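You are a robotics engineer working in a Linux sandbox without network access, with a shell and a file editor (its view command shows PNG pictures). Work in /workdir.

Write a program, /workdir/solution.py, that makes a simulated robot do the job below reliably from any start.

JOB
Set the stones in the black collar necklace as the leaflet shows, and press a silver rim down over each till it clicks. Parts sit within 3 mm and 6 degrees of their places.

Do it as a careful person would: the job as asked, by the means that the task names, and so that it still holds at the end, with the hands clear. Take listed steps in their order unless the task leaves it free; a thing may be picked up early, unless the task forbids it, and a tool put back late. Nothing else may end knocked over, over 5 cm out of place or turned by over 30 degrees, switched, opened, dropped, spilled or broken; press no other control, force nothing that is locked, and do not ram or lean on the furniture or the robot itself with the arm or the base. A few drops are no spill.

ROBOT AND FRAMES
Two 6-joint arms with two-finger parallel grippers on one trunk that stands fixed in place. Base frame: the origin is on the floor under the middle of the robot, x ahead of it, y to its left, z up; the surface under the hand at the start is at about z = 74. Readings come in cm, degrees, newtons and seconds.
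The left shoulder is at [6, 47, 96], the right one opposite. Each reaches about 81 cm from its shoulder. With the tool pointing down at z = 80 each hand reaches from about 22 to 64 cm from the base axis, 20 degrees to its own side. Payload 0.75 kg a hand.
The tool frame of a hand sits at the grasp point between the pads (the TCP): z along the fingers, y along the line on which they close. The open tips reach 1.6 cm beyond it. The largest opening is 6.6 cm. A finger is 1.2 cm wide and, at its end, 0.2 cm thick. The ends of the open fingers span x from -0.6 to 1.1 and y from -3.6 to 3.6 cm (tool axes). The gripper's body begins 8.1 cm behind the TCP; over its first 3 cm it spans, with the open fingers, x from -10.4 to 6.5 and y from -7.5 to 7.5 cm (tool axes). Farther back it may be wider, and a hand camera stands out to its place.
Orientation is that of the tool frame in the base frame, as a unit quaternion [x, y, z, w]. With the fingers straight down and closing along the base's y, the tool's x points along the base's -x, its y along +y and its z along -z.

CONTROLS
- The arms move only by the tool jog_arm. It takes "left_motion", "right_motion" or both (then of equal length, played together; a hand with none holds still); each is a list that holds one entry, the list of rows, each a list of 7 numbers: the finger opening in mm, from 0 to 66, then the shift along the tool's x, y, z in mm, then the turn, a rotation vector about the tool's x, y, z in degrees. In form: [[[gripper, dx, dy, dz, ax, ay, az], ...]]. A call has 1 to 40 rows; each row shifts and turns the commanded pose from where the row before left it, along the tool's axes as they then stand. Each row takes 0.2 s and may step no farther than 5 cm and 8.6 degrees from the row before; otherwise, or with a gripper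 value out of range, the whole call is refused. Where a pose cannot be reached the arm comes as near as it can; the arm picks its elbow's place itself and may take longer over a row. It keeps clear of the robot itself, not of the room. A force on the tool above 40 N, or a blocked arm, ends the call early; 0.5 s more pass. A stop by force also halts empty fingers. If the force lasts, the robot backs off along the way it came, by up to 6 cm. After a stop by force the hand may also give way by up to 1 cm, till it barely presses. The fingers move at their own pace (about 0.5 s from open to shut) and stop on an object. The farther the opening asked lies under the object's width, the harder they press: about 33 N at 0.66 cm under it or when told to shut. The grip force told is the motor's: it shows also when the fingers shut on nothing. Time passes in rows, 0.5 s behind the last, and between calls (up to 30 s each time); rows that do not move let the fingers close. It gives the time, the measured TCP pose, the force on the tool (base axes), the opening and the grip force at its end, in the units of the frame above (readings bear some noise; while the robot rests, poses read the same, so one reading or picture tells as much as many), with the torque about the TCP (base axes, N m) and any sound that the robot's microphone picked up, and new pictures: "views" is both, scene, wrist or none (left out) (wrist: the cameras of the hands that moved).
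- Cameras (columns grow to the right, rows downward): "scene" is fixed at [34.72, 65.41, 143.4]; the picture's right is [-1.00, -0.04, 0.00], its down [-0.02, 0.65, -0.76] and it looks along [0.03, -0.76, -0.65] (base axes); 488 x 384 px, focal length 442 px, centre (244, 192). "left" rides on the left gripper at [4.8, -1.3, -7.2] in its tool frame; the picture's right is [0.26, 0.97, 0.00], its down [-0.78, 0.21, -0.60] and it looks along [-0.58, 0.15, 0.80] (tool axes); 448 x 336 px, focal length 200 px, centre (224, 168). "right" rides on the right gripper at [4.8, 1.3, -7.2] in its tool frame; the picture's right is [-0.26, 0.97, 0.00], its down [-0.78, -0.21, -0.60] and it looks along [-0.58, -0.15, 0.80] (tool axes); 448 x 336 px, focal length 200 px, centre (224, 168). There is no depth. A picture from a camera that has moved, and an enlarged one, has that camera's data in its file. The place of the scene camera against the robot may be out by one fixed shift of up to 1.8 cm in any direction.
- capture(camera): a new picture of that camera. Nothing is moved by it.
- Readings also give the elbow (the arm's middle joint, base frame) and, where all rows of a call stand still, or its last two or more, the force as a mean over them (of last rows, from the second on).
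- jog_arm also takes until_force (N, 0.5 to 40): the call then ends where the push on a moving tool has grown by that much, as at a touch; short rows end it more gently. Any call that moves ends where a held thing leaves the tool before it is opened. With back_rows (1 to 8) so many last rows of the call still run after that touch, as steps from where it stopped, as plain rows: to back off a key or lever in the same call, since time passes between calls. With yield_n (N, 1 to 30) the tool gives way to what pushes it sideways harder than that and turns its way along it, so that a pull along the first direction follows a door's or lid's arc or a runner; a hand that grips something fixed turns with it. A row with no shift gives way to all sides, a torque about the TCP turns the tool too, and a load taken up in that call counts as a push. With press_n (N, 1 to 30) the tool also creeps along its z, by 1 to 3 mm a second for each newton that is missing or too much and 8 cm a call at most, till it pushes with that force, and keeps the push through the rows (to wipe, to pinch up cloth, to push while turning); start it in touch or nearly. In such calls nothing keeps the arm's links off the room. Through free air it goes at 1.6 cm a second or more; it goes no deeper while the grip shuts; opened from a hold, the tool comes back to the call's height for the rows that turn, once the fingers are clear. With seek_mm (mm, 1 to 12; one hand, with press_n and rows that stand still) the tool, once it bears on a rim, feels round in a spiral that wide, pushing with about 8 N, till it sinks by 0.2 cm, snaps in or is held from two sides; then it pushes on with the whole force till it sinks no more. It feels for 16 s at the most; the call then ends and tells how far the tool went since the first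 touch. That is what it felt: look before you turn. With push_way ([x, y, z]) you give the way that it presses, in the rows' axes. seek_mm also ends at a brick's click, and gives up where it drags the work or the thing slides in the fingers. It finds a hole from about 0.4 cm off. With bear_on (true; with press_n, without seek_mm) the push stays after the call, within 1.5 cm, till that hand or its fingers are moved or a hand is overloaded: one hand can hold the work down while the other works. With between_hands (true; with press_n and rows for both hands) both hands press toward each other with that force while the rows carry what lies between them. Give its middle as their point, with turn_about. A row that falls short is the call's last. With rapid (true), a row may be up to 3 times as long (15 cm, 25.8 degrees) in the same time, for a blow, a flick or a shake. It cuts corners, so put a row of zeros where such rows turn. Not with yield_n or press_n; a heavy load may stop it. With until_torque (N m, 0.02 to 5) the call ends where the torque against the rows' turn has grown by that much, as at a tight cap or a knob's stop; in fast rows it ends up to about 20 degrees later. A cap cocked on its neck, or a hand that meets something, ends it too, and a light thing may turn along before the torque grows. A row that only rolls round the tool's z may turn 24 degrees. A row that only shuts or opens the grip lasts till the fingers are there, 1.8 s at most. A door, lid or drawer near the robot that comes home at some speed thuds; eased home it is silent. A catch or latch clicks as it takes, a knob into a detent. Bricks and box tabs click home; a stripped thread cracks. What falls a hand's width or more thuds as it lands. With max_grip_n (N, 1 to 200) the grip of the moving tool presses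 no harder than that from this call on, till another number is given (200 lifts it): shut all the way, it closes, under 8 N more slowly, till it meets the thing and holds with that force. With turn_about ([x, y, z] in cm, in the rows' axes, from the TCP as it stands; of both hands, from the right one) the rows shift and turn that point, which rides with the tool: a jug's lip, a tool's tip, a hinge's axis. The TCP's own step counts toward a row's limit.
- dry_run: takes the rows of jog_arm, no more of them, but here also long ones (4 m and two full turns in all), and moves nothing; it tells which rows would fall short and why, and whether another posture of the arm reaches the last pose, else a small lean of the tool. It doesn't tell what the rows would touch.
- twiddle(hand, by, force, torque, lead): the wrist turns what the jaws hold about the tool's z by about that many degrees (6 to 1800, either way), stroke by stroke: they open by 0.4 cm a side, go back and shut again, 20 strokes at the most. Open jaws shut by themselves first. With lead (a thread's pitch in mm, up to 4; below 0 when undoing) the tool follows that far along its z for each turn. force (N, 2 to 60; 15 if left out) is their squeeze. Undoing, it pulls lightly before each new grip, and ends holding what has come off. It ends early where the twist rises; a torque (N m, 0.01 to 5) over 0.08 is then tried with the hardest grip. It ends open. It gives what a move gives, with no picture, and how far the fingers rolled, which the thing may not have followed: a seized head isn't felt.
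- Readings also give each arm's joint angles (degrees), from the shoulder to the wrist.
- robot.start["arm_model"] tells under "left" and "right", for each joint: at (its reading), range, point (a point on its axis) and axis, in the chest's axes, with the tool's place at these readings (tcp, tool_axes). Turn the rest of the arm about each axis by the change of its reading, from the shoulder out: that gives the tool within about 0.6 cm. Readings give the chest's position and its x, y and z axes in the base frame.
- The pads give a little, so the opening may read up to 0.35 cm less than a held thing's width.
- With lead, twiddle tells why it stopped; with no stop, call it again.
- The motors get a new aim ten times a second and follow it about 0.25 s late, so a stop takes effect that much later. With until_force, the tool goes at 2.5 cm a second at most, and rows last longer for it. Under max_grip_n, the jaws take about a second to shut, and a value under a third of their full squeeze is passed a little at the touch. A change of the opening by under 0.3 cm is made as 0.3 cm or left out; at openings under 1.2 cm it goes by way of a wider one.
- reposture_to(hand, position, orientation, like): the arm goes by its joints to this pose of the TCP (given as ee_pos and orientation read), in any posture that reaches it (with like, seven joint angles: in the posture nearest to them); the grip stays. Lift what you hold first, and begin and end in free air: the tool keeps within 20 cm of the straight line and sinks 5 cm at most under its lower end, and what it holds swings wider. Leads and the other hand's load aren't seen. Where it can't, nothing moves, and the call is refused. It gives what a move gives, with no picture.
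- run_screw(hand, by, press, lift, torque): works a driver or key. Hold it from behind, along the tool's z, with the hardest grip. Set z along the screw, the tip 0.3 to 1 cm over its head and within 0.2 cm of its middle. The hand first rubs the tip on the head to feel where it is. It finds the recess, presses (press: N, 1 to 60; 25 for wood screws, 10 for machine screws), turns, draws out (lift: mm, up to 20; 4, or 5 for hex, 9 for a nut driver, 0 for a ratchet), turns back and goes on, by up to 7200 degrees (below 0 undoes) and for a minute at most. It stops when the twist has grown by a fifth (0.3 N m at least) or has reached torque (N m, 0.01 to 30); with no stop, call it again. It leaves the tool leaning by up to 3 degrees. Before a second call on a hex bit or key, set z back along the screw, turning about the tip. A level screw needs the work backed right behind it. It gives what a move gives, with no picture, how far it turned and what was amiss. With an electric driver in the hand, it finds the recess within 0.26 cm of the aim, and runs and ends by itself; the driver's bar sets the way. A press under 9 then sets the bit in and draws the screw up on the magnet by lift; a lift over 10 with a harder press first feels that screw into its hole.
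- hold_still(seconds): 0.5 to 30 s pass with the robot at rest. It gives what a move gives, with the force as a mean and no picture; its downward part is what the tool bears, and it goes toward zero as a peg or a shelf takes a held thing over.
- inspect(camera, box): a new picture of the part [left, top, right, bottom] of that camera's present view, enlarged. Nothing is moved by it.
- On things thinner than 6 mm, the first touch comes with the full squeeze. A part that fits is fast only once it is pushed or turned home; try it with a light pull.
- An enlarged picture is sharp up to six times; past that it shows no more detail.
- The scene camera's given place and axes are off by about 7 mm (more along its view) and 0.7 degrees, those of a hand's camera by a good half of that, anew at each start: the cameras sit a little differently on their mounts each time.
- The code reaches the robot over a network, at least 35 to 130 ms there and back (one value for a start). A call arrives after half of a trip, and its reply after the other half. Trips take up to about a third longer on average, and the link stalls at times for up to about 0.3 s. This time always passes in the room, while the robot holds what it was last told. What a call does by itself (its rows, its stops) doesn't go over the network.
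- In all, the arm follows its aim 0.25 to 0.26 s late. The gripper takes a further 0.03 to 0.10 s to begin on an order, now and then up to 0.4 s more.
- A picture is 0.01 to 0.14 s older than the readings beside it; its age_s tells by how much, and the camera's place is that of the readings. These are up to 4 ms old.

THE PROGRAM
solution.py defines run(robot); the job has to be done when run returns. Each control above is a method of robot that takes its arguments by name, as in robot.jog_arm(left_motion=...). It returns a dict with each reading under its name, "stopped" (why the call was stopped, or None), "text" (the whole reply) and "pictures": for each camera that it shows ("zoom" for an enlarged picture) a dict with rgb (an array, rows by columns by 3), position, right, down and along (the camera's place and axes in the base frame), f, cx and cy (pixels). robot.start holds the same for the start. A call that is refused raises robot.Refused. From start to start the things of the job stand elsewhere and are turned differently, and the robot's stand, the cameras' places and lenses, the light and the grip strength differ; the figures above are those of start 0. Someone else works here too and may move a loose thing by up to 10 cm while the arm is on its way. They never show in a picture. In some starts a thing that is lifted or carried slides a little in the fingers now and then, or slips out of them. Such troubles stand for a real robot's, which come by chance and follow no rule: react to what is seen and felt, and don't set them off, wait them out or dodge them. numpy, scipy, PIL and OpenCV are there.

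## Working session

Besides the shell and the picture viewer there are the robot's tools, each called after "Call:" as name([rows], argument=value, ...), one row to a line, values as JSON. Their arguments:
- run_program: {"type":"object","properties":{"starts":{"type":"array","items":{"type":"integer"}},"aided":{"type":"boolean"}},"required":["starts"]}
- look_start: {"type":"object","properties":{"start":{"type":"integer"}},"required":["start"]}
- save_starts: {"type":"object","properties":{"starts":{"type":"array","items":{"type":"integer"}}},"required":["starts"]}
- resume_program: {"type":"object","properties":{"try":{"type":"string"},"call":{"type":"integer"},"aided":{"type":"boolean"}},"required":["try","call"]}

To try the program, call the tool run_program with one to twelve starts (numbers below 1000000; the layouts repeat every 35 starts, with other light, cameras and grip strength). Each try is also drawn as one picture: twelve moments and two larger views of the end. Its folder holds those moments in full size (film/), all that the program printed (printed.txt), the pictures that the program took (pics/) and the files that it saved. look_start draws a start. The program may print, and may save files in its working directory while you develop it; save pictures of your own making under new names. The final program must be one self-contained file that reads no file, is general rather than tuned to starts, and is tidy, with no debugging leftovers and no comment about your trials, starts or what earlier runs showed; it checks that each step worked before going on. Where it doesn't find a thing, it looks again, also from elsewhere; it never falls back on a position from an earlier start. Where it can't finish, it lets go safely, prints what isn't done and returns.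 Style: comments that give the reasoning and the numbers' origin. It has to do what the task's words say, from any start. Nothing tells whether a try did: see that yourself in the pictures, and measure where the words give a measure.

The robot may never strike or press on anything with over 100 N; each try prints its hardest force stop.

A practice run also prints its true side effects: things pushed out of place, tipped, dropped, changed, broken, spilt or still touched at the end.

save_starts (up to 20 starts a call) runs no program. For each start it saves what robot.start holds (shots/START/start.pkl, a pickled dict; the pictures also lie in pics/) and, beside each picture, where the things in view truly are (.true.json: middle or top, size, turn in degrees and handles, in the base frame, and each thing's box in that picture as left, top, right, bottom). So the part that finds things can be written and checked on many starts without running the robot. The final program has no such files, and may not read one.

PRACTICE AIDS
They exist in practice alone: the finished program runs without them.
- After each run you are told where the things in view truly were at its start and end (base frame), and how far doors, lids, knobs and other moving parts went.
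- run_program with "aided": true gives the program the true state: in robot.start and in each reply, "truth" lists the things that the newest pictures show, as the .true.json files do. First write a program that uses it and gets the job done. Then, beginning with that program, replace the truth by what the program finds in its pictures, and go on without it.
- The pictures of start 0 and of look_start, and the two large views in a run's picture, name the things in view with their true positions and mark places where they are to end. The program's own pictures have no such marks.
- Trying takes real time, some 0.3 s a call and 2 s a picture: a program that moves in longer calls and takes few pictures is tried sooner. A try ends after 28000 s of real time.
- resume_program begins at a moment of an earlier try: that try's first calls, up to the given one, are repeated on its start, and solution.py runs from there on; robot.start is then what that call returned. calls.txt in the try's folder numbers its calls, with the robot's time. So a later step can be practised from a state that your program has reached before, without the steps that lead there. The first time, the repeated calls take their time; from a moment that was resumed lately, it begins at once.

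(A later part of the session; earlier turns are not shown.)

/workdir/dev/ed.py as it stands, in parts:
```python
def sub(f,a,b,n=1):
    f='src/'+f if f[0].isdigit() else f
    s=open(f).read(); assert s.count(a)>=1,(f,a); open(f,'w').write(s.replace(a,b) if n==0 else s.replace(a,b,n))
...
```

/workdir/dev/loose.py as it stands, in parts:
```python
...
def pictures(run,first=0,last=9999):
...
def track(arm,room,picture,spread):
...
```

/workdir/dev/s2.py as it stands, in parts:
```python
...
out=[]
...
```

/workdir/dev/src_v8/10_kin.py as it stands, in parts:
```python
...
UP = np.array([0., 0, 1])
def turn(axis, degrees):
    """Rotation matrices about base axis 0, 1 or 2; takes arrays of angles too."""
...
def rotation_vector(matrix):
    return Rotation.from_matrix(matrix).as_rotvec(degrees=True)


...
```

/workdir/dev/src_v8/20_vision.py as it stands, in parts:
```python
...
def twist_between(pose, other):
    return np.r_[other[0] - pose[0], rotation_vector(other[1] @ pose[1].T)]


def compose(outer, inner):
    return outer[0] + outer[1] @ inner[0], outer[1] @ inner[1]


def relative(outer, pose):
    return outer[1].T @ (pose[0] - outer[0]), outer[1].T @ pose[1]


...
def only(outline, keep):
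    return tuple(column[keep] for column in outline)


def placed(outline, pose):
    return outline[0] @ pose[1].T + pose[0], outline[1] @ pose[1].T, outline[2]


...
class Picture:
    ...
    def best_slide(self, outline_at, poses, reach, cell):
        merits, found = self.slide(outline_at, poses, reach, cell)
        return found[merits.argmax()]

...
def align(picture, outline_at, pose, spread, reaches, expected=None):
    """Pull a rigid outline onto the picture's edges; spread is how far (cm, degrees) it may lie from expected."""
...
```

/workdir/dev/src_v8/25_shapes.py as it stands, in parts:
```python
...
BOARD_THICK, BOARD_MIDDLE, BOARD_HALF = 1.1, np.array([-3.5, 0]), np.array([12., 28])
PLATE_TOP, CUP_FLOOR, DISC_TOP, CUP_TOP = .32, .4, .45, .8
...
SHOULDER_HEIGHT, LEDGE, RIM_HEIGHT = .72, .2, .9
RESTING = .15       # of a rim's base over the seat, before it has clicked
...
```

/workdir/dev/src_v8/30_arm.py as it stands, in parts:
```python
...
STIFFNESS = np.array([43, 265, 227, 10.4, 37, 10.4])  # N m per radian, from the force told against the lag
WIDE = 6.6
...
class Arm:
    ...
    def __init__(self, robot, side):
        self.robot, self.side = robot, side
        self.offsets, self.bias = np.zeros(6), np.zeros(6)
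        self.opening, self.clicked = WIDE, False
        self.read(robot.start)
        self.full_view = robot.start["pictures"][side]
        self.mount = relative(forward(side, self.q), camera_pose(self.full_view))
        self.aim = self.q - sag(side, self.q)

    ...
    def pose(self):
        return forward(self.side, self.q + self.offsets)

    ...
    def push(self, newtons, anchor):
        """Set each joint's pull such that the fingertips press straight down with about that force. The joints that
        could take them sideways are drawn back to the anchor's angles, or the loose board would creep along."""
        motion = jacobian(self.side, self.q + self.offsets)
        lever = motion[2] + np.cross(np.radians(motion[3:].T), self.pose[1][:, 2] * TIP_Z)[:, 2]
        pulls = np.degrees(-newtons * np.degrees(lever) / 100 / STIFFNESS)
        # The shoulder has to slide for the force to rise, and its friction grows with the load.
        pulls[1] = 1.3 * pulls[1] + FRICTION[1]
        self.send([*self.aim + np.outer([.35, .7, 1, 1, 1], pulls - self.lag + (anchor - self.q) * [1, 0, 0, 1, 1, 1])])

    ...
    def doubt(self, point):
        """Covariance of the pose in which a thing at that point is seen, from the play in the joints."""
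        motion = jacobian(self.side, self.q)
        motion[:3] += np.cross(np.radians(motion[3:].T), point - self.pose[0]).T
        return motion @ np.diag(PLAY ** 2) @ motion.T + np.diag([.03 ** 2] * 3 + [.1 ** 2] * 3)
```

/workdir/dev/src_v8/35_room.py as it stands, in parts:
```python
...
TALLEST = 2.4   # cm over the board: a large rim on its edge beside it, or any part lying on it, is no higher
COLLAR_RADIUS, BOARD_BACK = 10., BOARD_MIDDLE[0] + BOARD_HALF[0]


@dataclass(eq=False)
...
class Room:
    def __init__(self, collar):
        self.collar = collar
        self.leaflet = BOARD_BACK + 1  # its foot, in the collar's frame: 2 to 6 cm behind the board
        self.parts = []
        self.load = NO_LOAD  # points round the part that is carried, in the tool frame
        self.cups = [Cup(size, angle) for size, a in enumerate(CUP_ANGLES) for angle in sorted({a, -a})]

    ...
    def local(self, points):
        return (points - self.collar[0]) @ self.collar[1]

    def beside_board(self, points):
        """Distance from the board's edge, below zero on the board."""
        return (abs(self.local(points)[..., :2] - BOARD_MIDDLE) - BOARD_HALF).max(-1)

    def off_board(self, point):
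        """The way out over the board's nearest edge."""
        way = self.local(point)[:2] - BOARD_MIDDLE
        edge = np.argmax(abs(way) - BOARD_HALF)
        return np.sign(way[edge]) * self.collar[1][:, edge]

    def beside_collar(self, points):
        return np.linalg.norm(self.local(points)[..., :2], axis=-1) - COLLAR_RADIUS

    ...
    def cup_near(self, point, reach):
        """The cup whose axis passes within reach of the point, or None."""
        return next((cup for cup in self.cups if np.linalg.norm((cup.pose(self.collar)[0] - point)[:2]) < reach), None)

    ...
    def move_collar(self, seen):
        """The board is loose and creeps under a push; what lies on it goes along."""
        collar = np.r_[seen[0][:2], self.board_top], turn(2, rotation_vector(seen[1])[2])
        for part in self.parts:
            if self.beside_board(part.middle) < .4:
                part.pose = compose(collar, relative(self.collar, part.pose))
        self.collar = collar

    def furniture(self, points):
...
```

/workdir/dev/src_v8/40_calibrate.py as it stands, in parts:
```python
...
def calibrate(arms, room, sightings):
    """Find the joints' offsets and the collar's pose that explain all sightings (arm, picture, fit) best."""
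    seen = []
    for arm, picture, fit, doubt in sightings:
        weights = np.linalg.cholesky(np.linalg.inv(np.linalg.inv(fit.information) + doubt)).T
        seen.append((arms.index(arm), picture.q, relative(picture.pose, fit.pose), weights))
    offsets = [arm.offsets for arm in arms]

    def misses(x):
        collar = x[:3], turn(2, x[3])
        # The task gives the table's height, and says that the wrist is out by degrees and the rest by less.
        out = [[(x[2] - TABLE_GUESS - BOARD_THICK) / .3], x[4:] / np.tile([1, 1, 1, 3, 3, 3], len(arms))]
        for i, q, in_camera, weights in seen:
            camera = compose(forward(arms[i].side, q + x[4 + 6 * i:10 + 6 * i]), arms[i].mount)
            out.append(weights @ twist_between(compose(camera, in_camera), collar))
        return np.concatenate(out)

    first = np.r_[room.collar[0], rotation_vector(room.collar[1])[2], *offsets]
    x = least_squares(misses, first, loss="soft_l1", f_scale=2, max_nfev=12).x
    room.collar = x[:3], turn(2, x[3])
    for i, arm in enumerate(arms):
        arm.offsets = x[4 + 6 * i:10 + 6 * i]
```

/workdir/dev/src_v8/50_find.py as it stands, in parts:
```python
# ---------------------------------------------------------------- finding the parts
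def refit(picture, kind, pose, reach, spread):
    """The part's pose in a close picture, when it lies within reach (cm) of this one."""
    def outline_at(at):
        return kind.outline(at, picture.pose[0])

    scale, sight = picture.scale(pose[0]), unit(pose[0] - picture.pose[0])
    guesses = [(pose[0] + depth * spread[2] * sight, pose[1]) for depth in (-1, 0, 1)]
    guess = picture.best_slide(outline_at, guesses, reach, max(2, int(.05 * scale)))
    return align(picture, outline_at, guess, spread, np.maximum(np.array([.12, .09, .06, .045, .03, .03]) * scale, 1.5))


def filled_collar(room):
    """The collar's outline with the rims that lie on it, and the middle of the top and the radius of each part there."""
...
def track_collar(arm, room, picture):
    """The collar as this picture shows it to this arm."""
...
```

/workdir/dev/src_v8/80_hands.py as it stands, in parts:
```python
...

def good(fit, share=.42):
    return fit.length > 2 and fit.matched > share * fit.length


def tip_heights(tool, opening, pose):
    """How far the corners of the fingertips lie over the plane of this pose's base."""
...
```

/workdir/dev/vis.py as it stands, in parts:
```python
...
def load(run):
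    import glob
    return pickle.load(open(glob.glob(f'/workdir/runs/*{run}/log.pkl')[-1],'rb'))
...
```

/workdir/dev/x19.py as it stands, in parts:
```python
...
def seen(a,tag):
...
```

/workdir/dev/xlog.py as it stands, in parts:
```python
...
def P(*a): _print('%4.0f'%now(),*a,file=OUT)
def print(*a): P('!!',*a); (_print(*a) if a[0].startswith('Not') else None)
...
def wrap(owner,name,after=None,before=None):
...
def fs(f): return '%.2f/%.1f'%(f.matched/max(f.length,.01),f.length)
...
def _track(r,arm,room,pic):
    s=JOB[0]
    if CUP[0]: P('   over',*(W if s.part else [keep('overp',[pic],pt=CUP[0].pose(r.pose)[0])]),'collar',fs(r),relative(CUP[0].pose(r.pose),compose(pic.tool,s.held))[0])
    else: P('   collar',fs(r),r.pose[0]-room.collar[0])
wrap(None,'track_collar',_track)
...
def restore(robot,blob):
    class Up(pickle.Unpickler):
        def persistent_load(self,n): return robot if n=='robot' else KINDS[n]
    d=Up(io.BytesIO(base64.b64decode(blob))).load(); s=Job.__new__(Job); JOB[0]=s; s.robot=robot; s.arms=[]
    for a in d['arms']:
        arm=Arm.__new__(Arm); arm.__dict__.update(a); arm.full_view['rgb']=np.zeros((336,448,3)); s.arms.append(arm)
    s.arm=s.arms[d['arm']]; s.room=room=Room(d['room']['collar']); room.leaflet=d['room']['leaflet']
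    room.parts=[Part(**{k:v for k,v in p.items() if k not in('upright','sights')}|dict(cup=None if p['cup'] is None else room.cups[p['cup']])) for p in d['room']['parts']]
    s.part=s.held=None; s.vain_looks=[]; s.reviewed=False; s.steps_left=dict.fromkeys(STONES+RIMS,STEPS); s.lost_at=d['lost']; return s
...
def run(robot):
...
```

View /workdir/dev/m.png

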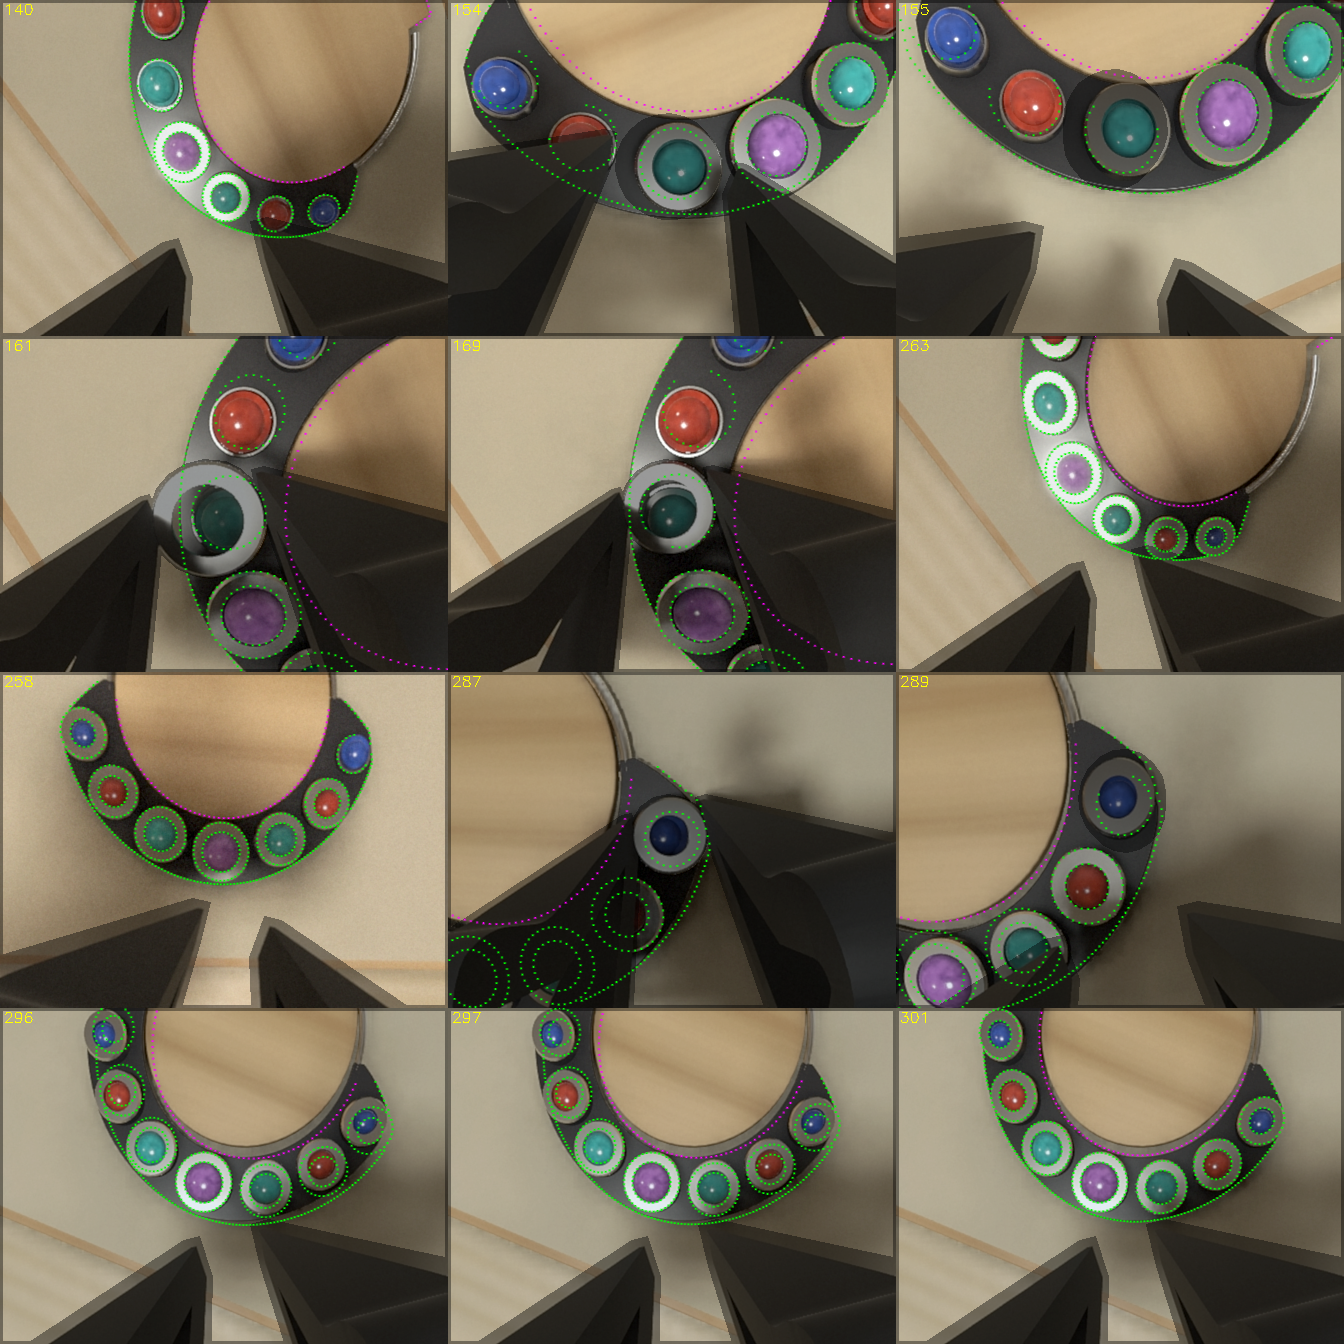

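```bash
cd /workdir/dev; sed -n '/def slide/,/^def align/p' src/20_vision.py | head -60; cat > loose3.py <<'E'
from loose import *
from multiprocessing import Pool
import time
def both(arm,room,picture):
    outline, posts = filled_collar(room)
    eye = room.local(picture.pose[0])
    for top, radius in posts:
        points = outline[0]
        shares = np.linspace(0, 1, 4)[:, None, None] * (top[2] + .1 - points[:, 2:]) / (eye[2] - points[:, 2:])
        apart = np.linalg.norm((points + shares * (eye - points) - top)[..., :2], axis=2).min(0)
        outline = only(outline, (apart > radius + .08) | (points[:, 2] > top[2] - .01))
    scale = picture.scale(room.collar[0]); at=lambda pose: placed(outline, pose); out=[]
    for turns,heights,spread in (([0],[0],[.1,.1,.1,.1,.1,.3]),(np.arange(-7,7.1,1),[0,.3],[.4,.4,.3,1.5,1.5,3])):
        guess = picture.best_slide(at, [(room.collar[0]+h*UP,turn(2,a)@room.collar[1]) for a in turns for h in heights], 1, 2)
        out.append(align(picture, at, guess,2 * arm.doubt(room.collar[0]) + np.diag(spread) ** 2, (.2 * scale, .12 * scale, 3, 2, 2), room.collar))
    return out
def job(run):
    R=[]
    for i,tag,arm,room,p in pictures(run):
        a,b=both(arm,room,p); R.append((run[9:],i,tag,a.matched/max(a.length,.1),b.matched/max(b.length,.1),a.length,twist_between(room.collar,a.pose),twist_between(room.collar,b.pose)))
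    return R
if __name__=='__main__':
    t=time.time(); runs=[r.split('/')[-1] for r in sorted(glob.glob('/workdir/runs/049_*')+glob.glob('/workdir/runs/050_*'))]
    R=sum(Pool(2).map(job,runs),[]); pickle.dump(R,open('loose3.pkl','wb')); print(len(R),time.time()-t)
    a=np.array([r[3] for r in R]); g=np.array([r[4]-r[3] for r in R]); print('share pct',np.percentile(a,[1,5,10,25,50,75]),'gain pct',np.percentile(g,[5,50,90,95,99]))
    for r in R:
        if r[4]-r[3]>.09: print(*r[:3],'%.2f -> %.2f /%.0f'%r[3:6],r[7].round(1))
E
timeout 570 python3 loose3.py
```

```text
    def slide(self, outline_at, poses, reach, cell):
        """Shift each pose across the view, by up to reach cm, to where it fits best; gives the scores and the poses."""
        merits, found = [], []
        maps = self.scores([outline_at(pose) for pose in poses], reach * self.scale(poses[0][0]), cell)
        for (position, axes), scores in zip(poses, maps):
            shift = (np.array(cv2.minMaxLoc(scores)[3]) - len(scores) // 2) * cell
            merits.append(scores.max() / self.scale(poses[0][0]))
            found.append((position + self.pose[1][:, :2] @ shift / self.scale(position), axes))
        return np.array(merits), found

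    def best_slide(self, outline_at, poses, reach, cell):
        merits, found = self.slide(outline_at, poses, reach, cell)
        return found[merits.argmax()]

    def levelled(self, middle, half_width, scale):
        """The view round a point as if the camera looked straight down, with so many pixels to the cm there."""
        size, height = int(2 * half_width * scale), self.pose[0][2] - middle[2]
        axes = turn(0, 180)
        centre = size / 2 - (middle - self.pose[0]) @ axes[:, :2] * scale
        grid = np.stack(np.meshgrid(*[np.arange(size) + .5] * 2), -1)
        pixels = self.project(self.pose[0] + np.dstack([(grid - centre) / scale, np.full((size, size), height)]) @ axes.T)
        rgb = cv2.GaussianBlur(self.rgb, (0, 0), max(.4 * self.scale(middle) / scale, .1))
        level = Picture(dict(rgb=lookup(rgb, pixels), f=scale * height, cx=centre[0], cy=centre[1]), (self.pose[0], axes))
        level.free = cv2.erode(lookup(self.free, pixels), np.ones((3, 3)))
        return level


@dataclass
class Fit:
    pose: tuple
    information: np.ndarray  # of the twist, from the edges alone
    length: float            # cm of outline in view
    matched: float           # cm of it that lie on an edge


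def align(picture, outline_at, pose, spread, reaches, expected=None):
3067 169.8737015724182
share pct [0.61 0.71 0.74 0.77 0.81 0.85] gain pct [-0.01  0.01  0.04  0.06  0.17]
128 105 watch 0.70 -> 0.79 /49 [ 0.2 -0.1  0.1  0.1 -0.1  0.3]
129 238 watch 0.75 -> 0.84 /18 [ 0.   0.   0.1  1.1 -0.7 -0.1]
130 134 watch 0.67 -> 0.77 /40 [-0.   0.1  0.2  0.5 -1.7  0.3]
131 94 watch 0.66 -> 0.85 /14 [ 0.1 -0.1  0.2 -0.4 -1.2 -1.5]
131 95 watch 0.66 -> 0.86 /13 [ 0.1 -0.1  0.3 -0.3 -1.2 -1.7]
131 97 watch 0.65 -> 0.90 /13 [ 0.1 -0.1  0.3 -0.1 -1.3 -1.5]
131 98 watch 0.70 -> 0.85 /14 [ 0.2 -0.   0.3  0.2 -0.6 -0.7]
131 99 watch 0.66 -> 0.89 /13 [ 0.1 -0.1  0.2  0.2 -1.7 -1.7]
131 100 watch 0.73 -> 0.86 /13 [ 0.2 -0.   0.3  0.2 -0.7 -0.8]
131 101 colour 0.58 -> 0.87 /19 [-0.2 -0.   0.2 -0.  -1.1 -2. ]
131 114 watch 0.76 -> 0.88 /27 [-0.2 -0.   0.1 -0.  -0.8 -1.4]
131 115 watch 0.75 -> 0.86 /33 [-0.2 -0.1  0.1  0.1 -0.9 -1.4]
131 116 watch 0.74 -> 0.87 /35 [-0.2 -0.1  0.1  0.  -1.1 -1.4]
131 117 watch 0.74 -> 0.87 /35 [-0.2 -0.   0.1  0.1 -1.  -1.4]
131 118 watch 0.73 -> 0.86 /35 [-0.2 -0.1  0.1 -0.  -1.1 -1.4]
131 248 watch 0.71 -> 0.83 /18 [ 0.3 -0.   0.2  0.4 -1.2 -1.7]
132 52 watch 0.72 -> 0.82 /31 [ 0.1  0.1  0.4 -0.8 -1.5  1.1]
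132 147 watch 0.78 -> 0.90 /23 [ 0.3  0.1  0.2 -0.1 -1.2  0.9]
133 112 watch 0.75 -> 0.88 /23 [-0.  -0.3  0.2  0.1 -2.6 -0.9]
133 114 watch 0.67 -> 0.83 /31 [-0.1 -0.3  0.2 -0.1 -2.1 -1.6]
133 115 sits 0.67 -> 0.77 /28 [-0.  -0.1  0.   1.1 -1.8 -1.7]
133 283 watch 0.64 -> 0.83 /17 [-0.2 -0.1  0.3  1.4 -0.6  1.9]
133 284 watch 0.53 -> 0.78 /17 [-0.3 -0.1  0.4 -0.3 -0.1  3.3]
133 285 watch 0.47 -> 0.71 /16 [-0.2 -0.1  0.1  0.1  0.6  2.9]
133 286 watch 0.49 -> 0.76 /16 [-0.4  0.   0.5 -0.3 -0.9  4.2]
133 287 watch 0.49 -> 0.74 /16 [-0.4  0.   0.2 -0.1 -0.5  3.7]
133 288 sits 0.44 -> 0.79 /22 [-0.3  0.4  0.5 -0.6 -0.5  4.1]
133 289 sits 0.44 -> 0.67 /55 [-0.3  0.2  0.  -0.8 -0.3  2.9]
133 290 overp 0.57 -> 0.73 /24 [-0.3  0.1  0.3  0.7 -1.1  2.9]
133 291 overp 0.58 -> 0.80 /24 [-0.4  0.2  0.3  1.1  0.6  3.2]
133 292 overp 0.61 -> 0.76 /23 [-0.2  0.1  0.1 -1.3 -1.9  2.4]
133 295 sits 0.52 -> 0.70 /16 [-0.3  0.4  0.5  0.4  0.8  4. ]
133 296 colour 0.43 -> 0.76 /143 [-0.2  0.5  0.4  1.1 -2.1  3.7]
133 297 colour 0.41 -> 0.76 /144 [ 0.   0.2  0.4  1.2 -2.1  3.3]
133 301 colour 0.47 -> 0.76 /146 [ 0.1  1.   0.4  1.3 -2.1 -2. ]
135 89 watch 0.72 -> 0.88 /15 [-0.2  0.1 -0.3  0.5  1.3  0.4]
135 242 watch 0.69 -> 0.86 /16 [ 0.1  0.   0.3 -0.3 -0.2  0.3]
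136 88 colour 0.71 -> 0.85 /18 [-0.  -0.   0.1  0.3  0.1 -0.1]
136 105 sits 0.61 -> 0.82 /37 [ 0.   0.   0.2 -0.2 -2.4 -1.3]
136 108 overp 0.61 -> 0.72 /49 [ 0.  -0.   0.   0.6 -0.8 -1.1]
137 222 watch 0.67 -> 0.83 /17 [ 0.1 -0.1 -0.1  1.8  0.3  1.5]
138 140 watch 0.73 -> 0.84 /26 [-0.  -0.1  0.1 -0.1 -2.  -1. ]
138 143 watch 0.72 -> 0.83 /35 [-0.  -0.1  0.2  0.2 -1.8 -0.9]
139 198 sits 0.66 -> 0.76 /30 [-0.1  0.1 -0.4 -0.5  2.2  0.6]
139 305 overp 0.59 -> 0.77 /24 [ 0.1 -0.1  0.2  1.  -0.1 -1.8]
140 115 overp 0.58 -> 0.70 /33 [ 0.1  0.  -0.  -0.9  0.1  1.3]
141 154 sits 0.47 -> 0.74 /65 [ 0.   0.   0.1  0.2 -0.5  2.8]
141 155 sits 0.52 -> 0.76 /72 [-0.   0.   0.   0.2  0.1  3.2]
141 161 watch 0.56 -> 0.87 /41 [-0.  -0.2 -0.   0.9  0.7  3.2]
141 162 watch 0.58 -> 0.88 /41 [-0.  -0.2 -0.   0.9  0.5  3.2]
141 163 watch 0.56 -> 0.84 /43 [-0.  -0.1  0.   0.7  0.3  3.2]
141 164 watch 0.55 -> 0.83 /44 [-0.  -0.1  0.1  0.7  0.3  3.1]
141 165 watch 0.57 -> 0.83 /44 [ 0.  -0.2  0.   0.7  0.5  3.1]
141 166 watch 0.56 -> 0.83 /44 [-0.  -0.2  0.   0.7  0.4  3. ]
141 167 watch 0.58 -> 0.83 /43 [-0.  -0.1  0.   0.7  0.4  3.1]
141 168 watch 0.55 -> 0.87 /42 [-0.1 -0.1  0.   0.8  0.3  3.5]
141 169 watch 0.53 -> 0.86 /44 [-0.1 -0.2  0.   0.8  0.1  3.4]
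141 170 sits 0.68 -> 0.77 /50 [ 0.1  0.   0.1  0.6 -0.   1.6]
141 263 colour 0.55 -> 0.76 /107 [-0.1  0.   0.4  1.7 -1.6 -2.3]
141 270 colour 0.70 -> 0.80 /51 [-0.1 -0.   0.3  2.6 -0.5 -0.9]
143 75 watch 0.75 -> 0.86 /27 [-0.1  0.   0.1  1.1 -0.   0.5]
143 77 watch 0.76 -> 0.86 /26 [-0.1 -0.   0.1  1.1 -0.3  0.4]
143 78 watch 0.75 -> 0.85 /27 [-0.  -0.   0.1  1.1 -0.4  0.4]
144 123 overp 0.74 -> 0.86 /36 [-0.   0.  -0.3 -0.4  1.9  0.3]
145 93 watch 0.71 -> 0.86 /13 [ 0.2 -0.   0.1  0.8 -0.8  0.8]
145 94 watch 0.77 -> 0.90 /12 [ 0.2 -0.   0.1  0.6 -0.7  0.9]
145 227 watch 0.70 -> 0.81 /20 [-0.   0.  -0.2 -1.1  0.7  0.3]
147 104 watch 0.73 -> 0.82 /23 [-0.  -0.1 -0.1  0.9 -0.5 -0.9]
147 107 colour 0.68 -> 0.84 /32 [ 0.  -0.  -0.1  1.   0.2  0.9]
149 127 sits 0.78 -> 0.90 /27 [ 0.  -0.   0.   0.4 -0.2 -1.5]
150 74 watch 0.75 -> 0.84 /13 [-0.1 -0.2  0.1  0.1 -1.1 -1. ]
151 88 colour 0.74 -> 0.83 /19 [-0.1  0.   0.1  0.1 -0.7  1.3]
```

```bash
cd /workdir/dev; cat > loose4.py <<'E'
from loose import *
from multiprocessing import Pool
V={'now':[.1,.1,.1,.1,.1,.3],'yaw.8':[.1,.1,.1,.1,.1,.8],'yaw2':[.15,.15,.1,.1,.1,2],'tilt':[.15,.15,.15,.6,.6,1],'loose':[.4,.4,.3,1.5,1.5,3]}
def job(run):
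    R=[]; L=pickle.load(open(f'/workdir/runs/{run}/log.pkl','rb'))
    for i,tag,arm,room,p in pictures(run):
        if tag!='sits': continue
        room.collar=L[i-1]['collar']; e=L[i]; cup=room.cup_near(e['fit'][0],1)
        if cup is None: continue
        for part in room.parts:
            if part.cup is cup and not part.kind.hue: part.fast=True
        top=compose(e['fit'],(RIM_HEIGHT*UP,np.eye(3)))[0]; sight=top-p.pose[0]; o=[]
        for s in V.values():
            f=track(arm,room,p,s); seat=cup.pose(f.pose,CUP_FLOOR+RIM_HEIGHT+(0 if L[i-1]['tag']=='face' else RESTING))[0]
            at=p.pose[0]+sight*(seat[2]-p.pose[0][2])/sight[2]   # the rim's top at the seat's height
            o.append(np.r_[(at-seat)[:2],f.matched/max(f.length,.1)])
        R.append((cup.size,L[i-1]['tag']=='face',np.array(o)))
    return R
if __name__=='__main__':
    runs=[r.split('/')[-1] for r in sorted(glob.glob('/workdir/runs/049_*')+glob.glob('/workdir/runs/050_*'))]
    R=sum(Pool(2).map(job,runs),[]); print(len(R),list(V))
    for size in range(4):
        a=np.array([r[2] for r in R if r[0]==size and r[1]]); d=np.hypot(a[...,0],a[...,1])
        print(size,len(a),'median',(100*np.median(d,0)).round(1),'p90',(100*np.percentile(d,90,0)).round(1),'max',(100*d.max(0)).round(0),'share',a[...,2].mean(0))
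E
timeout 570 python3 loose4.py
```

```text
329 ['now', 'yaw.8', 'yaw2', 'tilt', 'loose']
0 23 median [5.2 4.6 4.6 5.9 6. ] p90 [14.3 15.2 15.4 15.6 15.5] max [21. 21. 21. 22. 23.] share [0.77 0.77 0.77 0.79 0.8 ]
1 45 median [2.5 2.4 2.3 2.6 3. ] p90 [4.  3.5 3.7 4.1 4.6] max [ 5.  5.  5.  7. 12.] share [0.79 0.79 0.79 0.8  0.81]
2 45 median [2.4 2.3 2.2 2.3 2.6] p90 [5.8 5.8 5.4 5.5 5.4] max [6. 6. 6. 8. 9.] share [0.8  0.8  0.8  0.81 0.81]
3 40 median [2.9 3.3 3.3 3.1 3.6] p90 [9.  9.4 9.4 9.2 9. ] max [28. 29. 28. 29. 29.] share [0.81 0.81 0.81 0.81 0.82]
```

```bash
cd /workdir/dev; python3 - <<'E'
from ed import sub,between
f='src/35_room.py'
sub(f,"""        self.collar = collar
        self.leaflet = BOARD_BACK + 1  # its foot, in the collar's frame: 2 to 6 cm behind the board""",
"""        self.collar = self.board = collar  # the board's frame is that of the collar as it is laid out
        self.leaflet = BOARD_BACK + 1  # its foot, in the board's frame: 2 to 6 cm behind the board""")
sub(f,"return (points - self.collar[0]) @ self.collar[1]","return (points - self.board[0]) @ self.board[1]")
sub(f,"np.sign(way[edge]) * self.collar[1][:, edge]","np.sign(way[edge]) * self.board[1][:, edge]")
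sub(f,'''        """The board is loose and creeps under a push; what lies on it goes along."""
        collar = np.r_[seen[0][:2], self.board_top], turn(2, rotation_vector(seen[1])[2])
        for part in self.parts:
            if self.beside_board(part.middle) < .4:
                part.pose = compose(collar, relative(self.collar, part.pose))
        self.collar = collar
''','''        """The board is loose and creeps under a push, and what lies on it goes along. A small turn is the collar's own."""
        position, yaw = np.r_[seen[0][:2], self.board_top], rotation_vector(seen[1])[2]
        own = np.clip(rotation_vector(seen[1] @ self.board[1].T)[2], -COLLAR_PLAY, COLLAR_PLAY)
        collar, board = (position, turn(2, yaw)), (position, turn(2, yaw - own))
        for part in self.parts:
            if self.beside_collar(part.middle) < 0:
                part.pose = compose(collar, relative(self.collar, part.pose))
            elif self.beside_board(part.middle) < .4:
                part.pose = compose(board, relative(self.board, part.pose))
        self.collar, self.board = collar, board
''')
sub(f,"COLLAR_RADIUS, BOARD_BACK = 10., BOARD_MIDDLE[0] + BOARD_HALF[0]\n","COLLAR_RADIUS, BOARD_BACK = 10., BOARD_MIDDLE[0] + BOARD_HALF[0]\nCOLLAR_PLAY = 4  # degrees that the collar can turn either way round its disc before its ends meet the key\n")
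sub('src/40_calibrate.py',"    room.collar = x[:3], turn(2, x[3])","    room.collar = room.board = x[:3], turn(2, x[3])")
f='src/50_find.py'
sub(f,"    eye = room.local(picture.pose[0])","    eye = relative(room.collar, picture.pose)[0]")
sub(f,'''    scale = picture.scale(room.collar[0])
    guess = picture.best_slide(lambda pose: placed(outline, pose), [room.collar], 1, 2)
    return align(picture, lambda pose: placed(outline, pose), guess,
                 2 * arm.doubt(room.collar[0]) + np.diag([.1, .1, .1, .1, .1, .3]) ** 2, (.2 * scale, .12 * scale, 3, 2, 2), room.collar)
''','''    position, axes = room.collar
    scale = picture.scale(position)

    def fitted(turns, spread):
        guess = picture.best_slide(lambda pose: placed(outline, pose), [(position, turn(2, a) @ axes) for a in turns], 1, 2)
        return align(picture, lambda pose: placed(outline, pose), guess, 2 * arm.doubt(position) + np.diag(spread) ** 2,
                     (.2 * scale, .12 * scale, 3, 2, 2), room.collar)

    # Some 0.8 of the outline is matched as a rule. If it is much less, a finger may have turned the collar, or lifted it
    # so that it rides on the disc; but a freer fit always gains a little, so it has to be clearly better.
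    fit = fitted([0], [.15, .15, .1, .1, .1, 1.5])
    moved = fit if good(fit, .68) else fitted(range(-2 * COLLAR_PLAY, 2 * COLLAR_PLAY + 1), [.4, .4, .3, 1.5, 1.5, 3])
    return moved if good(moved, fit.matched / max(fit.length, 1) + .12) else fit
''')
sub('src/80_hands.py','''def good(fit, share=.42):
    return fit.length > 2 and fit.matched > share * fit.length


''','')
sub(f,'''def refit(picture''','''def good(fit, share=.42):
    return fit.length > 2 and fit.matched > share * fit.length


def refit(picture''')
sub('xlog.py',"room.leaflet=d['room']['leaflet']","room.leaflet=d['room']['leaflet']; room.board=d['room'].get('board',room.collar)")
sub('xlog.py',"else: P('   collar',fs(r),r.pose[0]-room.collar[0])","else: P('   collar',fs(r),twist_between(room.collar,r.pose))")
f='src/30_arm.py'
sub(f,"        pulls = np.degrees(-newtons * np.degrees(lever) / 100 / STIFFNESS)\n","        pulls = np.degrees(-newtons * np.degrees(lever) / 100 / STIFFNESS) * self.shares\n")
sub(f,"        self.opening, self.clicked = WIDE, False\n","        self.opening, self.clicked = WIDE, False\n        self.shares = np.ones(6)\n")
E
cat > x21.py <<'E'
import random
SH=[(1,1),(.4,.55),(.25,.2)]
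def _sh(s,rim,goal):
    a,b=(1,1) if s.part else random.choice(SH); s.arm.shares=np.array([1,1,1,a,b,1.]); s.part or P('  SHARES',a,b)
wrap(Setter,'press',None,_sh)
E
grep -n "room.local\|self.local" src/*.py | cut -c1-150
cat > loose5.py <<'E'
from loose import *
for run,a,b in (('050_start141',153,171),('050_start141',262,280),('049_start133',283,310),('049_start131',94,101)):
    print(run)
    for i,tag,arm,room,p in pictures(run,a,b):
        f=track_collar(arm,room,p); print(i,tag[:5],'%.2f/%3.0f %s'%(f.matched/f.length,f.length,twist_between(room.collar,f.pose).round(1)),end=' | ')
    print()
E
python3 loose5.py; ./build.sh xlog.py x21.py
```

```text
src/35_room.py:88:        return (abs(self.local(points)[..., :2] - BOARD_MIDDLE) - BOARD_HALF).max(-1)
src/35_room.py:92:        way = self.local(point)[:2] - BOARD_MIDDLE
src/35_room.py:97:        return np.linalg.norm(self.local(points)[..., :2], axis=-1) - COLLAR_RADIUS
src/35_room.py:115:        x, y, _ = np.moveaxis(self.local(points), -1, 0)
src/35_room.py:132:        x, y, z = np.moveaxis(self.local(points), -1, 0)
src/70_eyes.py:170:            room.leaflet = max(room.leaflet, room.local(middle)[0] + kind.radius + .8)
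050_start141
153 watch 0.71/ 67 [ 0.1  0.2  0.1  0.2 -0.2  0.4] | 154 sits 0.74/ 65 [ 0.   0.   0.1  0.2 -0.5  2.8] | 155 sits 0.76/ 69 [-0.   0.   0.   0.2  0.1  3.2] | 161 watch 0.87/ 41 [-0.  -0.2 -0.   0.9  0.7  3.2] | 162 watch 0.88/ 40 [-0.  -0.2 -0.   0.9  0.5  3.2] | 163 watch 0.84/ 43 [-0.  -0.1  0.   0.7  0.3  3.2] | 164 watch 0.83/ 43 [-0.  -0.1  0.1  0.7  0.3  3.1] | 165 watch 0.83/ 42 [ 0.  -0.2  0.   0.7  0.5  3.1] | 166 watch 0.83/ 43 [-0.  -0.2  0.   0.7  0.4  3. ] | 167 watch 0.83/ 42 [-0.  -0.1  0.   0.7  0.4  3.1] | 168 watch 0.87/ 40 [-0.1 -0.1  0.   0.8  0.3  3.5] | 169 watch 0.86/ 43 [-0.1 -0.2  0.   0.8  0.1  3.4] | 170 sits 0.69/ 50 [ 0.   0.  -0.1  0.2 -0.1  1. ] | 171 overp 0.84/ 52 [ 0.1  0.   0.1  0.4 -0.   1.7] | 
050_start141
262 sits 0.68/ 20 [-0.  -0.  -0.1  0.   0.1 -0.1] | 263 colou 0.76/105 [-0.1  0.   0.4  1.7 -1.6 -2.3] | 265 colou 0.68/ 67 [ 0.  -0.   0.4  0.9  0.3  0. ] | 267 colou 0.79/ 47 [0.  0.  0.  0.4 0.1 0. ] | 270 colou 0.69/ 51 [-0.   0.   0.3  1.   0.3 -0.2] | 
049_start133
283 watch 0.74/ 17 [-0.2 -0.1  0.1 -0.1 -0.   1.8] | 284 watch 0.71/ 18 [-0.3 -0.1  0.1 -0.6 -0.1  2.4] | 285 watch 0.71/ 15 [-0.2 -0.1  0.1  0.1  0.6  2.9] | 286 watch 0.81/ 15 [-0.4  0.   0.1 -0.   0.   3.7] | 287 watch 0.69/ 15 [-0.2 -0.1  0.2 -0.1  0.   2.9] | 288 sits 0.78/ 19 [-0.4  0.4  0.2 -0.   0.2  3.5] | 289 sits 0.67/ 53 [-0.3  0.2  0.  -0.8 -0.3  2.9] | 290 overp 0.72/ 25 [-0.3  0.1 -0.  -0.5 -0.2  2.2] | 291 overp 0.79/ 23 [-0.4  0.2  0.3  1.   0.5  3.2] | 292 overp 0.83/ 22 [-0.4  0.2  0.3  1.2  1.1  3.1] | 295 sits 0.76/ 14 [-0.3  0.3  0.3  1.5 -0.7  2.3] | 296 colou 0.76/145 [-0.2  0.5  0.4  1.1 -2.1  3.7] | 297 colou 0.76/145 [ 0.   0.2  0.4  1.1 -2.   3.3] | 300 colou 0.43/126 [ 0.2  0.9  0.1  0.9 -0.1 -0. ] | 301 colou 0.68/146 [ 0.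   1.   0.1  0.9  0.1 -1.7] | 302 colou 0.73/ 68 [ 0.  -0.1  0.2 -0.2 -0.1 -0.7] | 304 colou 0.77/ 67 [ 0.  -0.   0.4  0.8 -1.1 -0. ] | 306 colou 0.70/ 71 [-0.   0.   0.2  0.1  0.1  0.1] | 308 colou 0.72/ 49 [-0.   0.   0.1 -0.  -0.1  0.2] | 
049_start131
94 watch 0.87/ 14 [ 0.1 -0.1  0.2 -0.4 -1.2 -1.5] | 95 watch 0.86/ 13 [ 0.1 -0.1  0.3 -0.3 -1.2 -1.7] | 96 watch 0.76/ 12 [ 0.2  0.   0.  -0.  -0.1 -0.8] | 97 watch 0.90/ 13 [ 0.1 -0.1  0.3 -0.1 -1.3 -1.5] | 98 watch 0.70/ 14 [ 0.1 -0.   0.2 -0.1 -0.3 -0.3] | 99 watch 0.89/ 14 [ 0.1 -0.1  0.2  0.2 -1.7 -1.7] | 100 watch 0.75/ 13 [ 0.2  0.   0.  -0.2 -0.1 -0.4] | 101 colou 0.87/ 19 [-0.2 -0.   0.2  0.  -1.1 -2.1] | 
```

```bash
cd /workdir/dev; ls; wc -l src/*.py; cat x21.py; cat build.sh; grep -n "shares" src/*.py
```

```text
a1.py
a2.py
a3.py
a4.py
a5.py
a6.py
a7.py
a8.py
akin.py
b1.py
b2.py
b3.py
b4.py
b5.py
b6.py
build.sh
c1.py
c2.py
c3.py
c4.py
c5.py
c6.py
c7.py
c7_1.0.pkl
c7_1.pkl
c7_old.pkl
c8.py
c9.py
cal1.py
cal2.pkl
cal2.py
cal3.py
core.py
d1.py
d2.py
e1.py
e2.py
e3.py
e4.py
e5.py
ed.py
explib.py
f1.py
f10.py
f2.py
f3.py
f4.py
f5.py
f6.py
f7.py
f8.py
f9.py
g1.py
g2.py
g3.py
geo.py
gstat.py
k1.py
kin.py
lastpics.py
lf.py
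loose.py
loose2.py
loose3.pkl
loose3.py
loose4.py
loose5.py
m.png
m1.png
mkres.py
mont.py
o1.txt
o2.txt
p1.py
plot.py
pm.py
pstat.py
pstat2.py
rep.sh
s1.py
s10.py
s2.pkl
s2.py
s3.py
s3_0.pkl
s3_1.pkl
s4.pkl
s4.py
s5.py
s6.py
s7.py
s8.py
s9.py
scenes0.png
scenes1.png
scenes2.png
show.py
slip.py
sm.py
src
src_v1
src_v2
src_v3
src_v4
src_v5
src_v6
src_v7
src_v8
t1.py
t2.py
t3.py
t4.py
t5.py
t6.py
t7.py
t_stand.py
truth.py
tslip.pkl
tslip.py
tslip2.py
tslip3.py
v1.py
v2.py
v3.py
v4.py
v5.pkl
v5.py
v6.pkl
v6.py
v7.py
v8.py
vis.py
x10.py
x11.py
x12.py
x13.py
x14.py
x15.py
x16.py
x17.py
x18.py
x19.py
x20.py
x21.py
x6.py
x7.py
x8.py
x9.py
xlib.py
xlog.py
xres.py
xsetup.py
     8 src/00_head.py
    83 src/10_kin.py
    14 src/15_shapes_hand.py
   218 src/20_vision.py
   121 src/25_shapes.py
   186 src/30_arm.py
   262 src/35_room.py
    66 src/40_calibrate.py
   256 src/50_find.py
   214 src/60_plan.py
   171 src/70_eyes.py
   286 src/80_hands.py
   226 src/90_main.py
  2111 total
import random
SH=[(1,1),(.4,.55),(.25,.2)]
def _sh(s,rim,goal):
    a,b=(1,1) if s.part else random.choice(SH); s.arm.shares=np.array([1,1,1,a,b,1.]); s.part or P('  SHARES',a,b)
wrap(Setter,'press',None,_sh)
#!/bin/bash
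# usage: build.sh [extra.py ...]  -> /workdir/solution.py  (no extras = final program; xlog.py = logging)
cd /workdir/dev; python3 - "$@" <<'PY'
import glob,sys
fs=sorted(glob.glob('src/[0-9]*.py'))+sys.argv[1:]
open('../solution.py','w').write('\n\n\n'.join(open(f).read().strip('\n') for f in fs)+'\n')
PY
python3 -m py_compile ../solution.py && rm -rf ../__pycache__
src/30_arm.py:38:        self.shares = np.ones(6)
src/30_arm.py:148:        pulls = np.degrees(-newtons * np.degrees(lever) / 100 / STIFFNESS) * self.shares
src/50_find.py:37:        shares = np.linspace(0, 1, 4)[:, None, None] * (top[2] + .1 - points[:, 2:]) / (eye[2] - points[:, 2:])
src/50_find.py:38:        apart = np.linalg.norm((points + shares * (eye - points) - top)[..., :2], axis=2).min(0)
```

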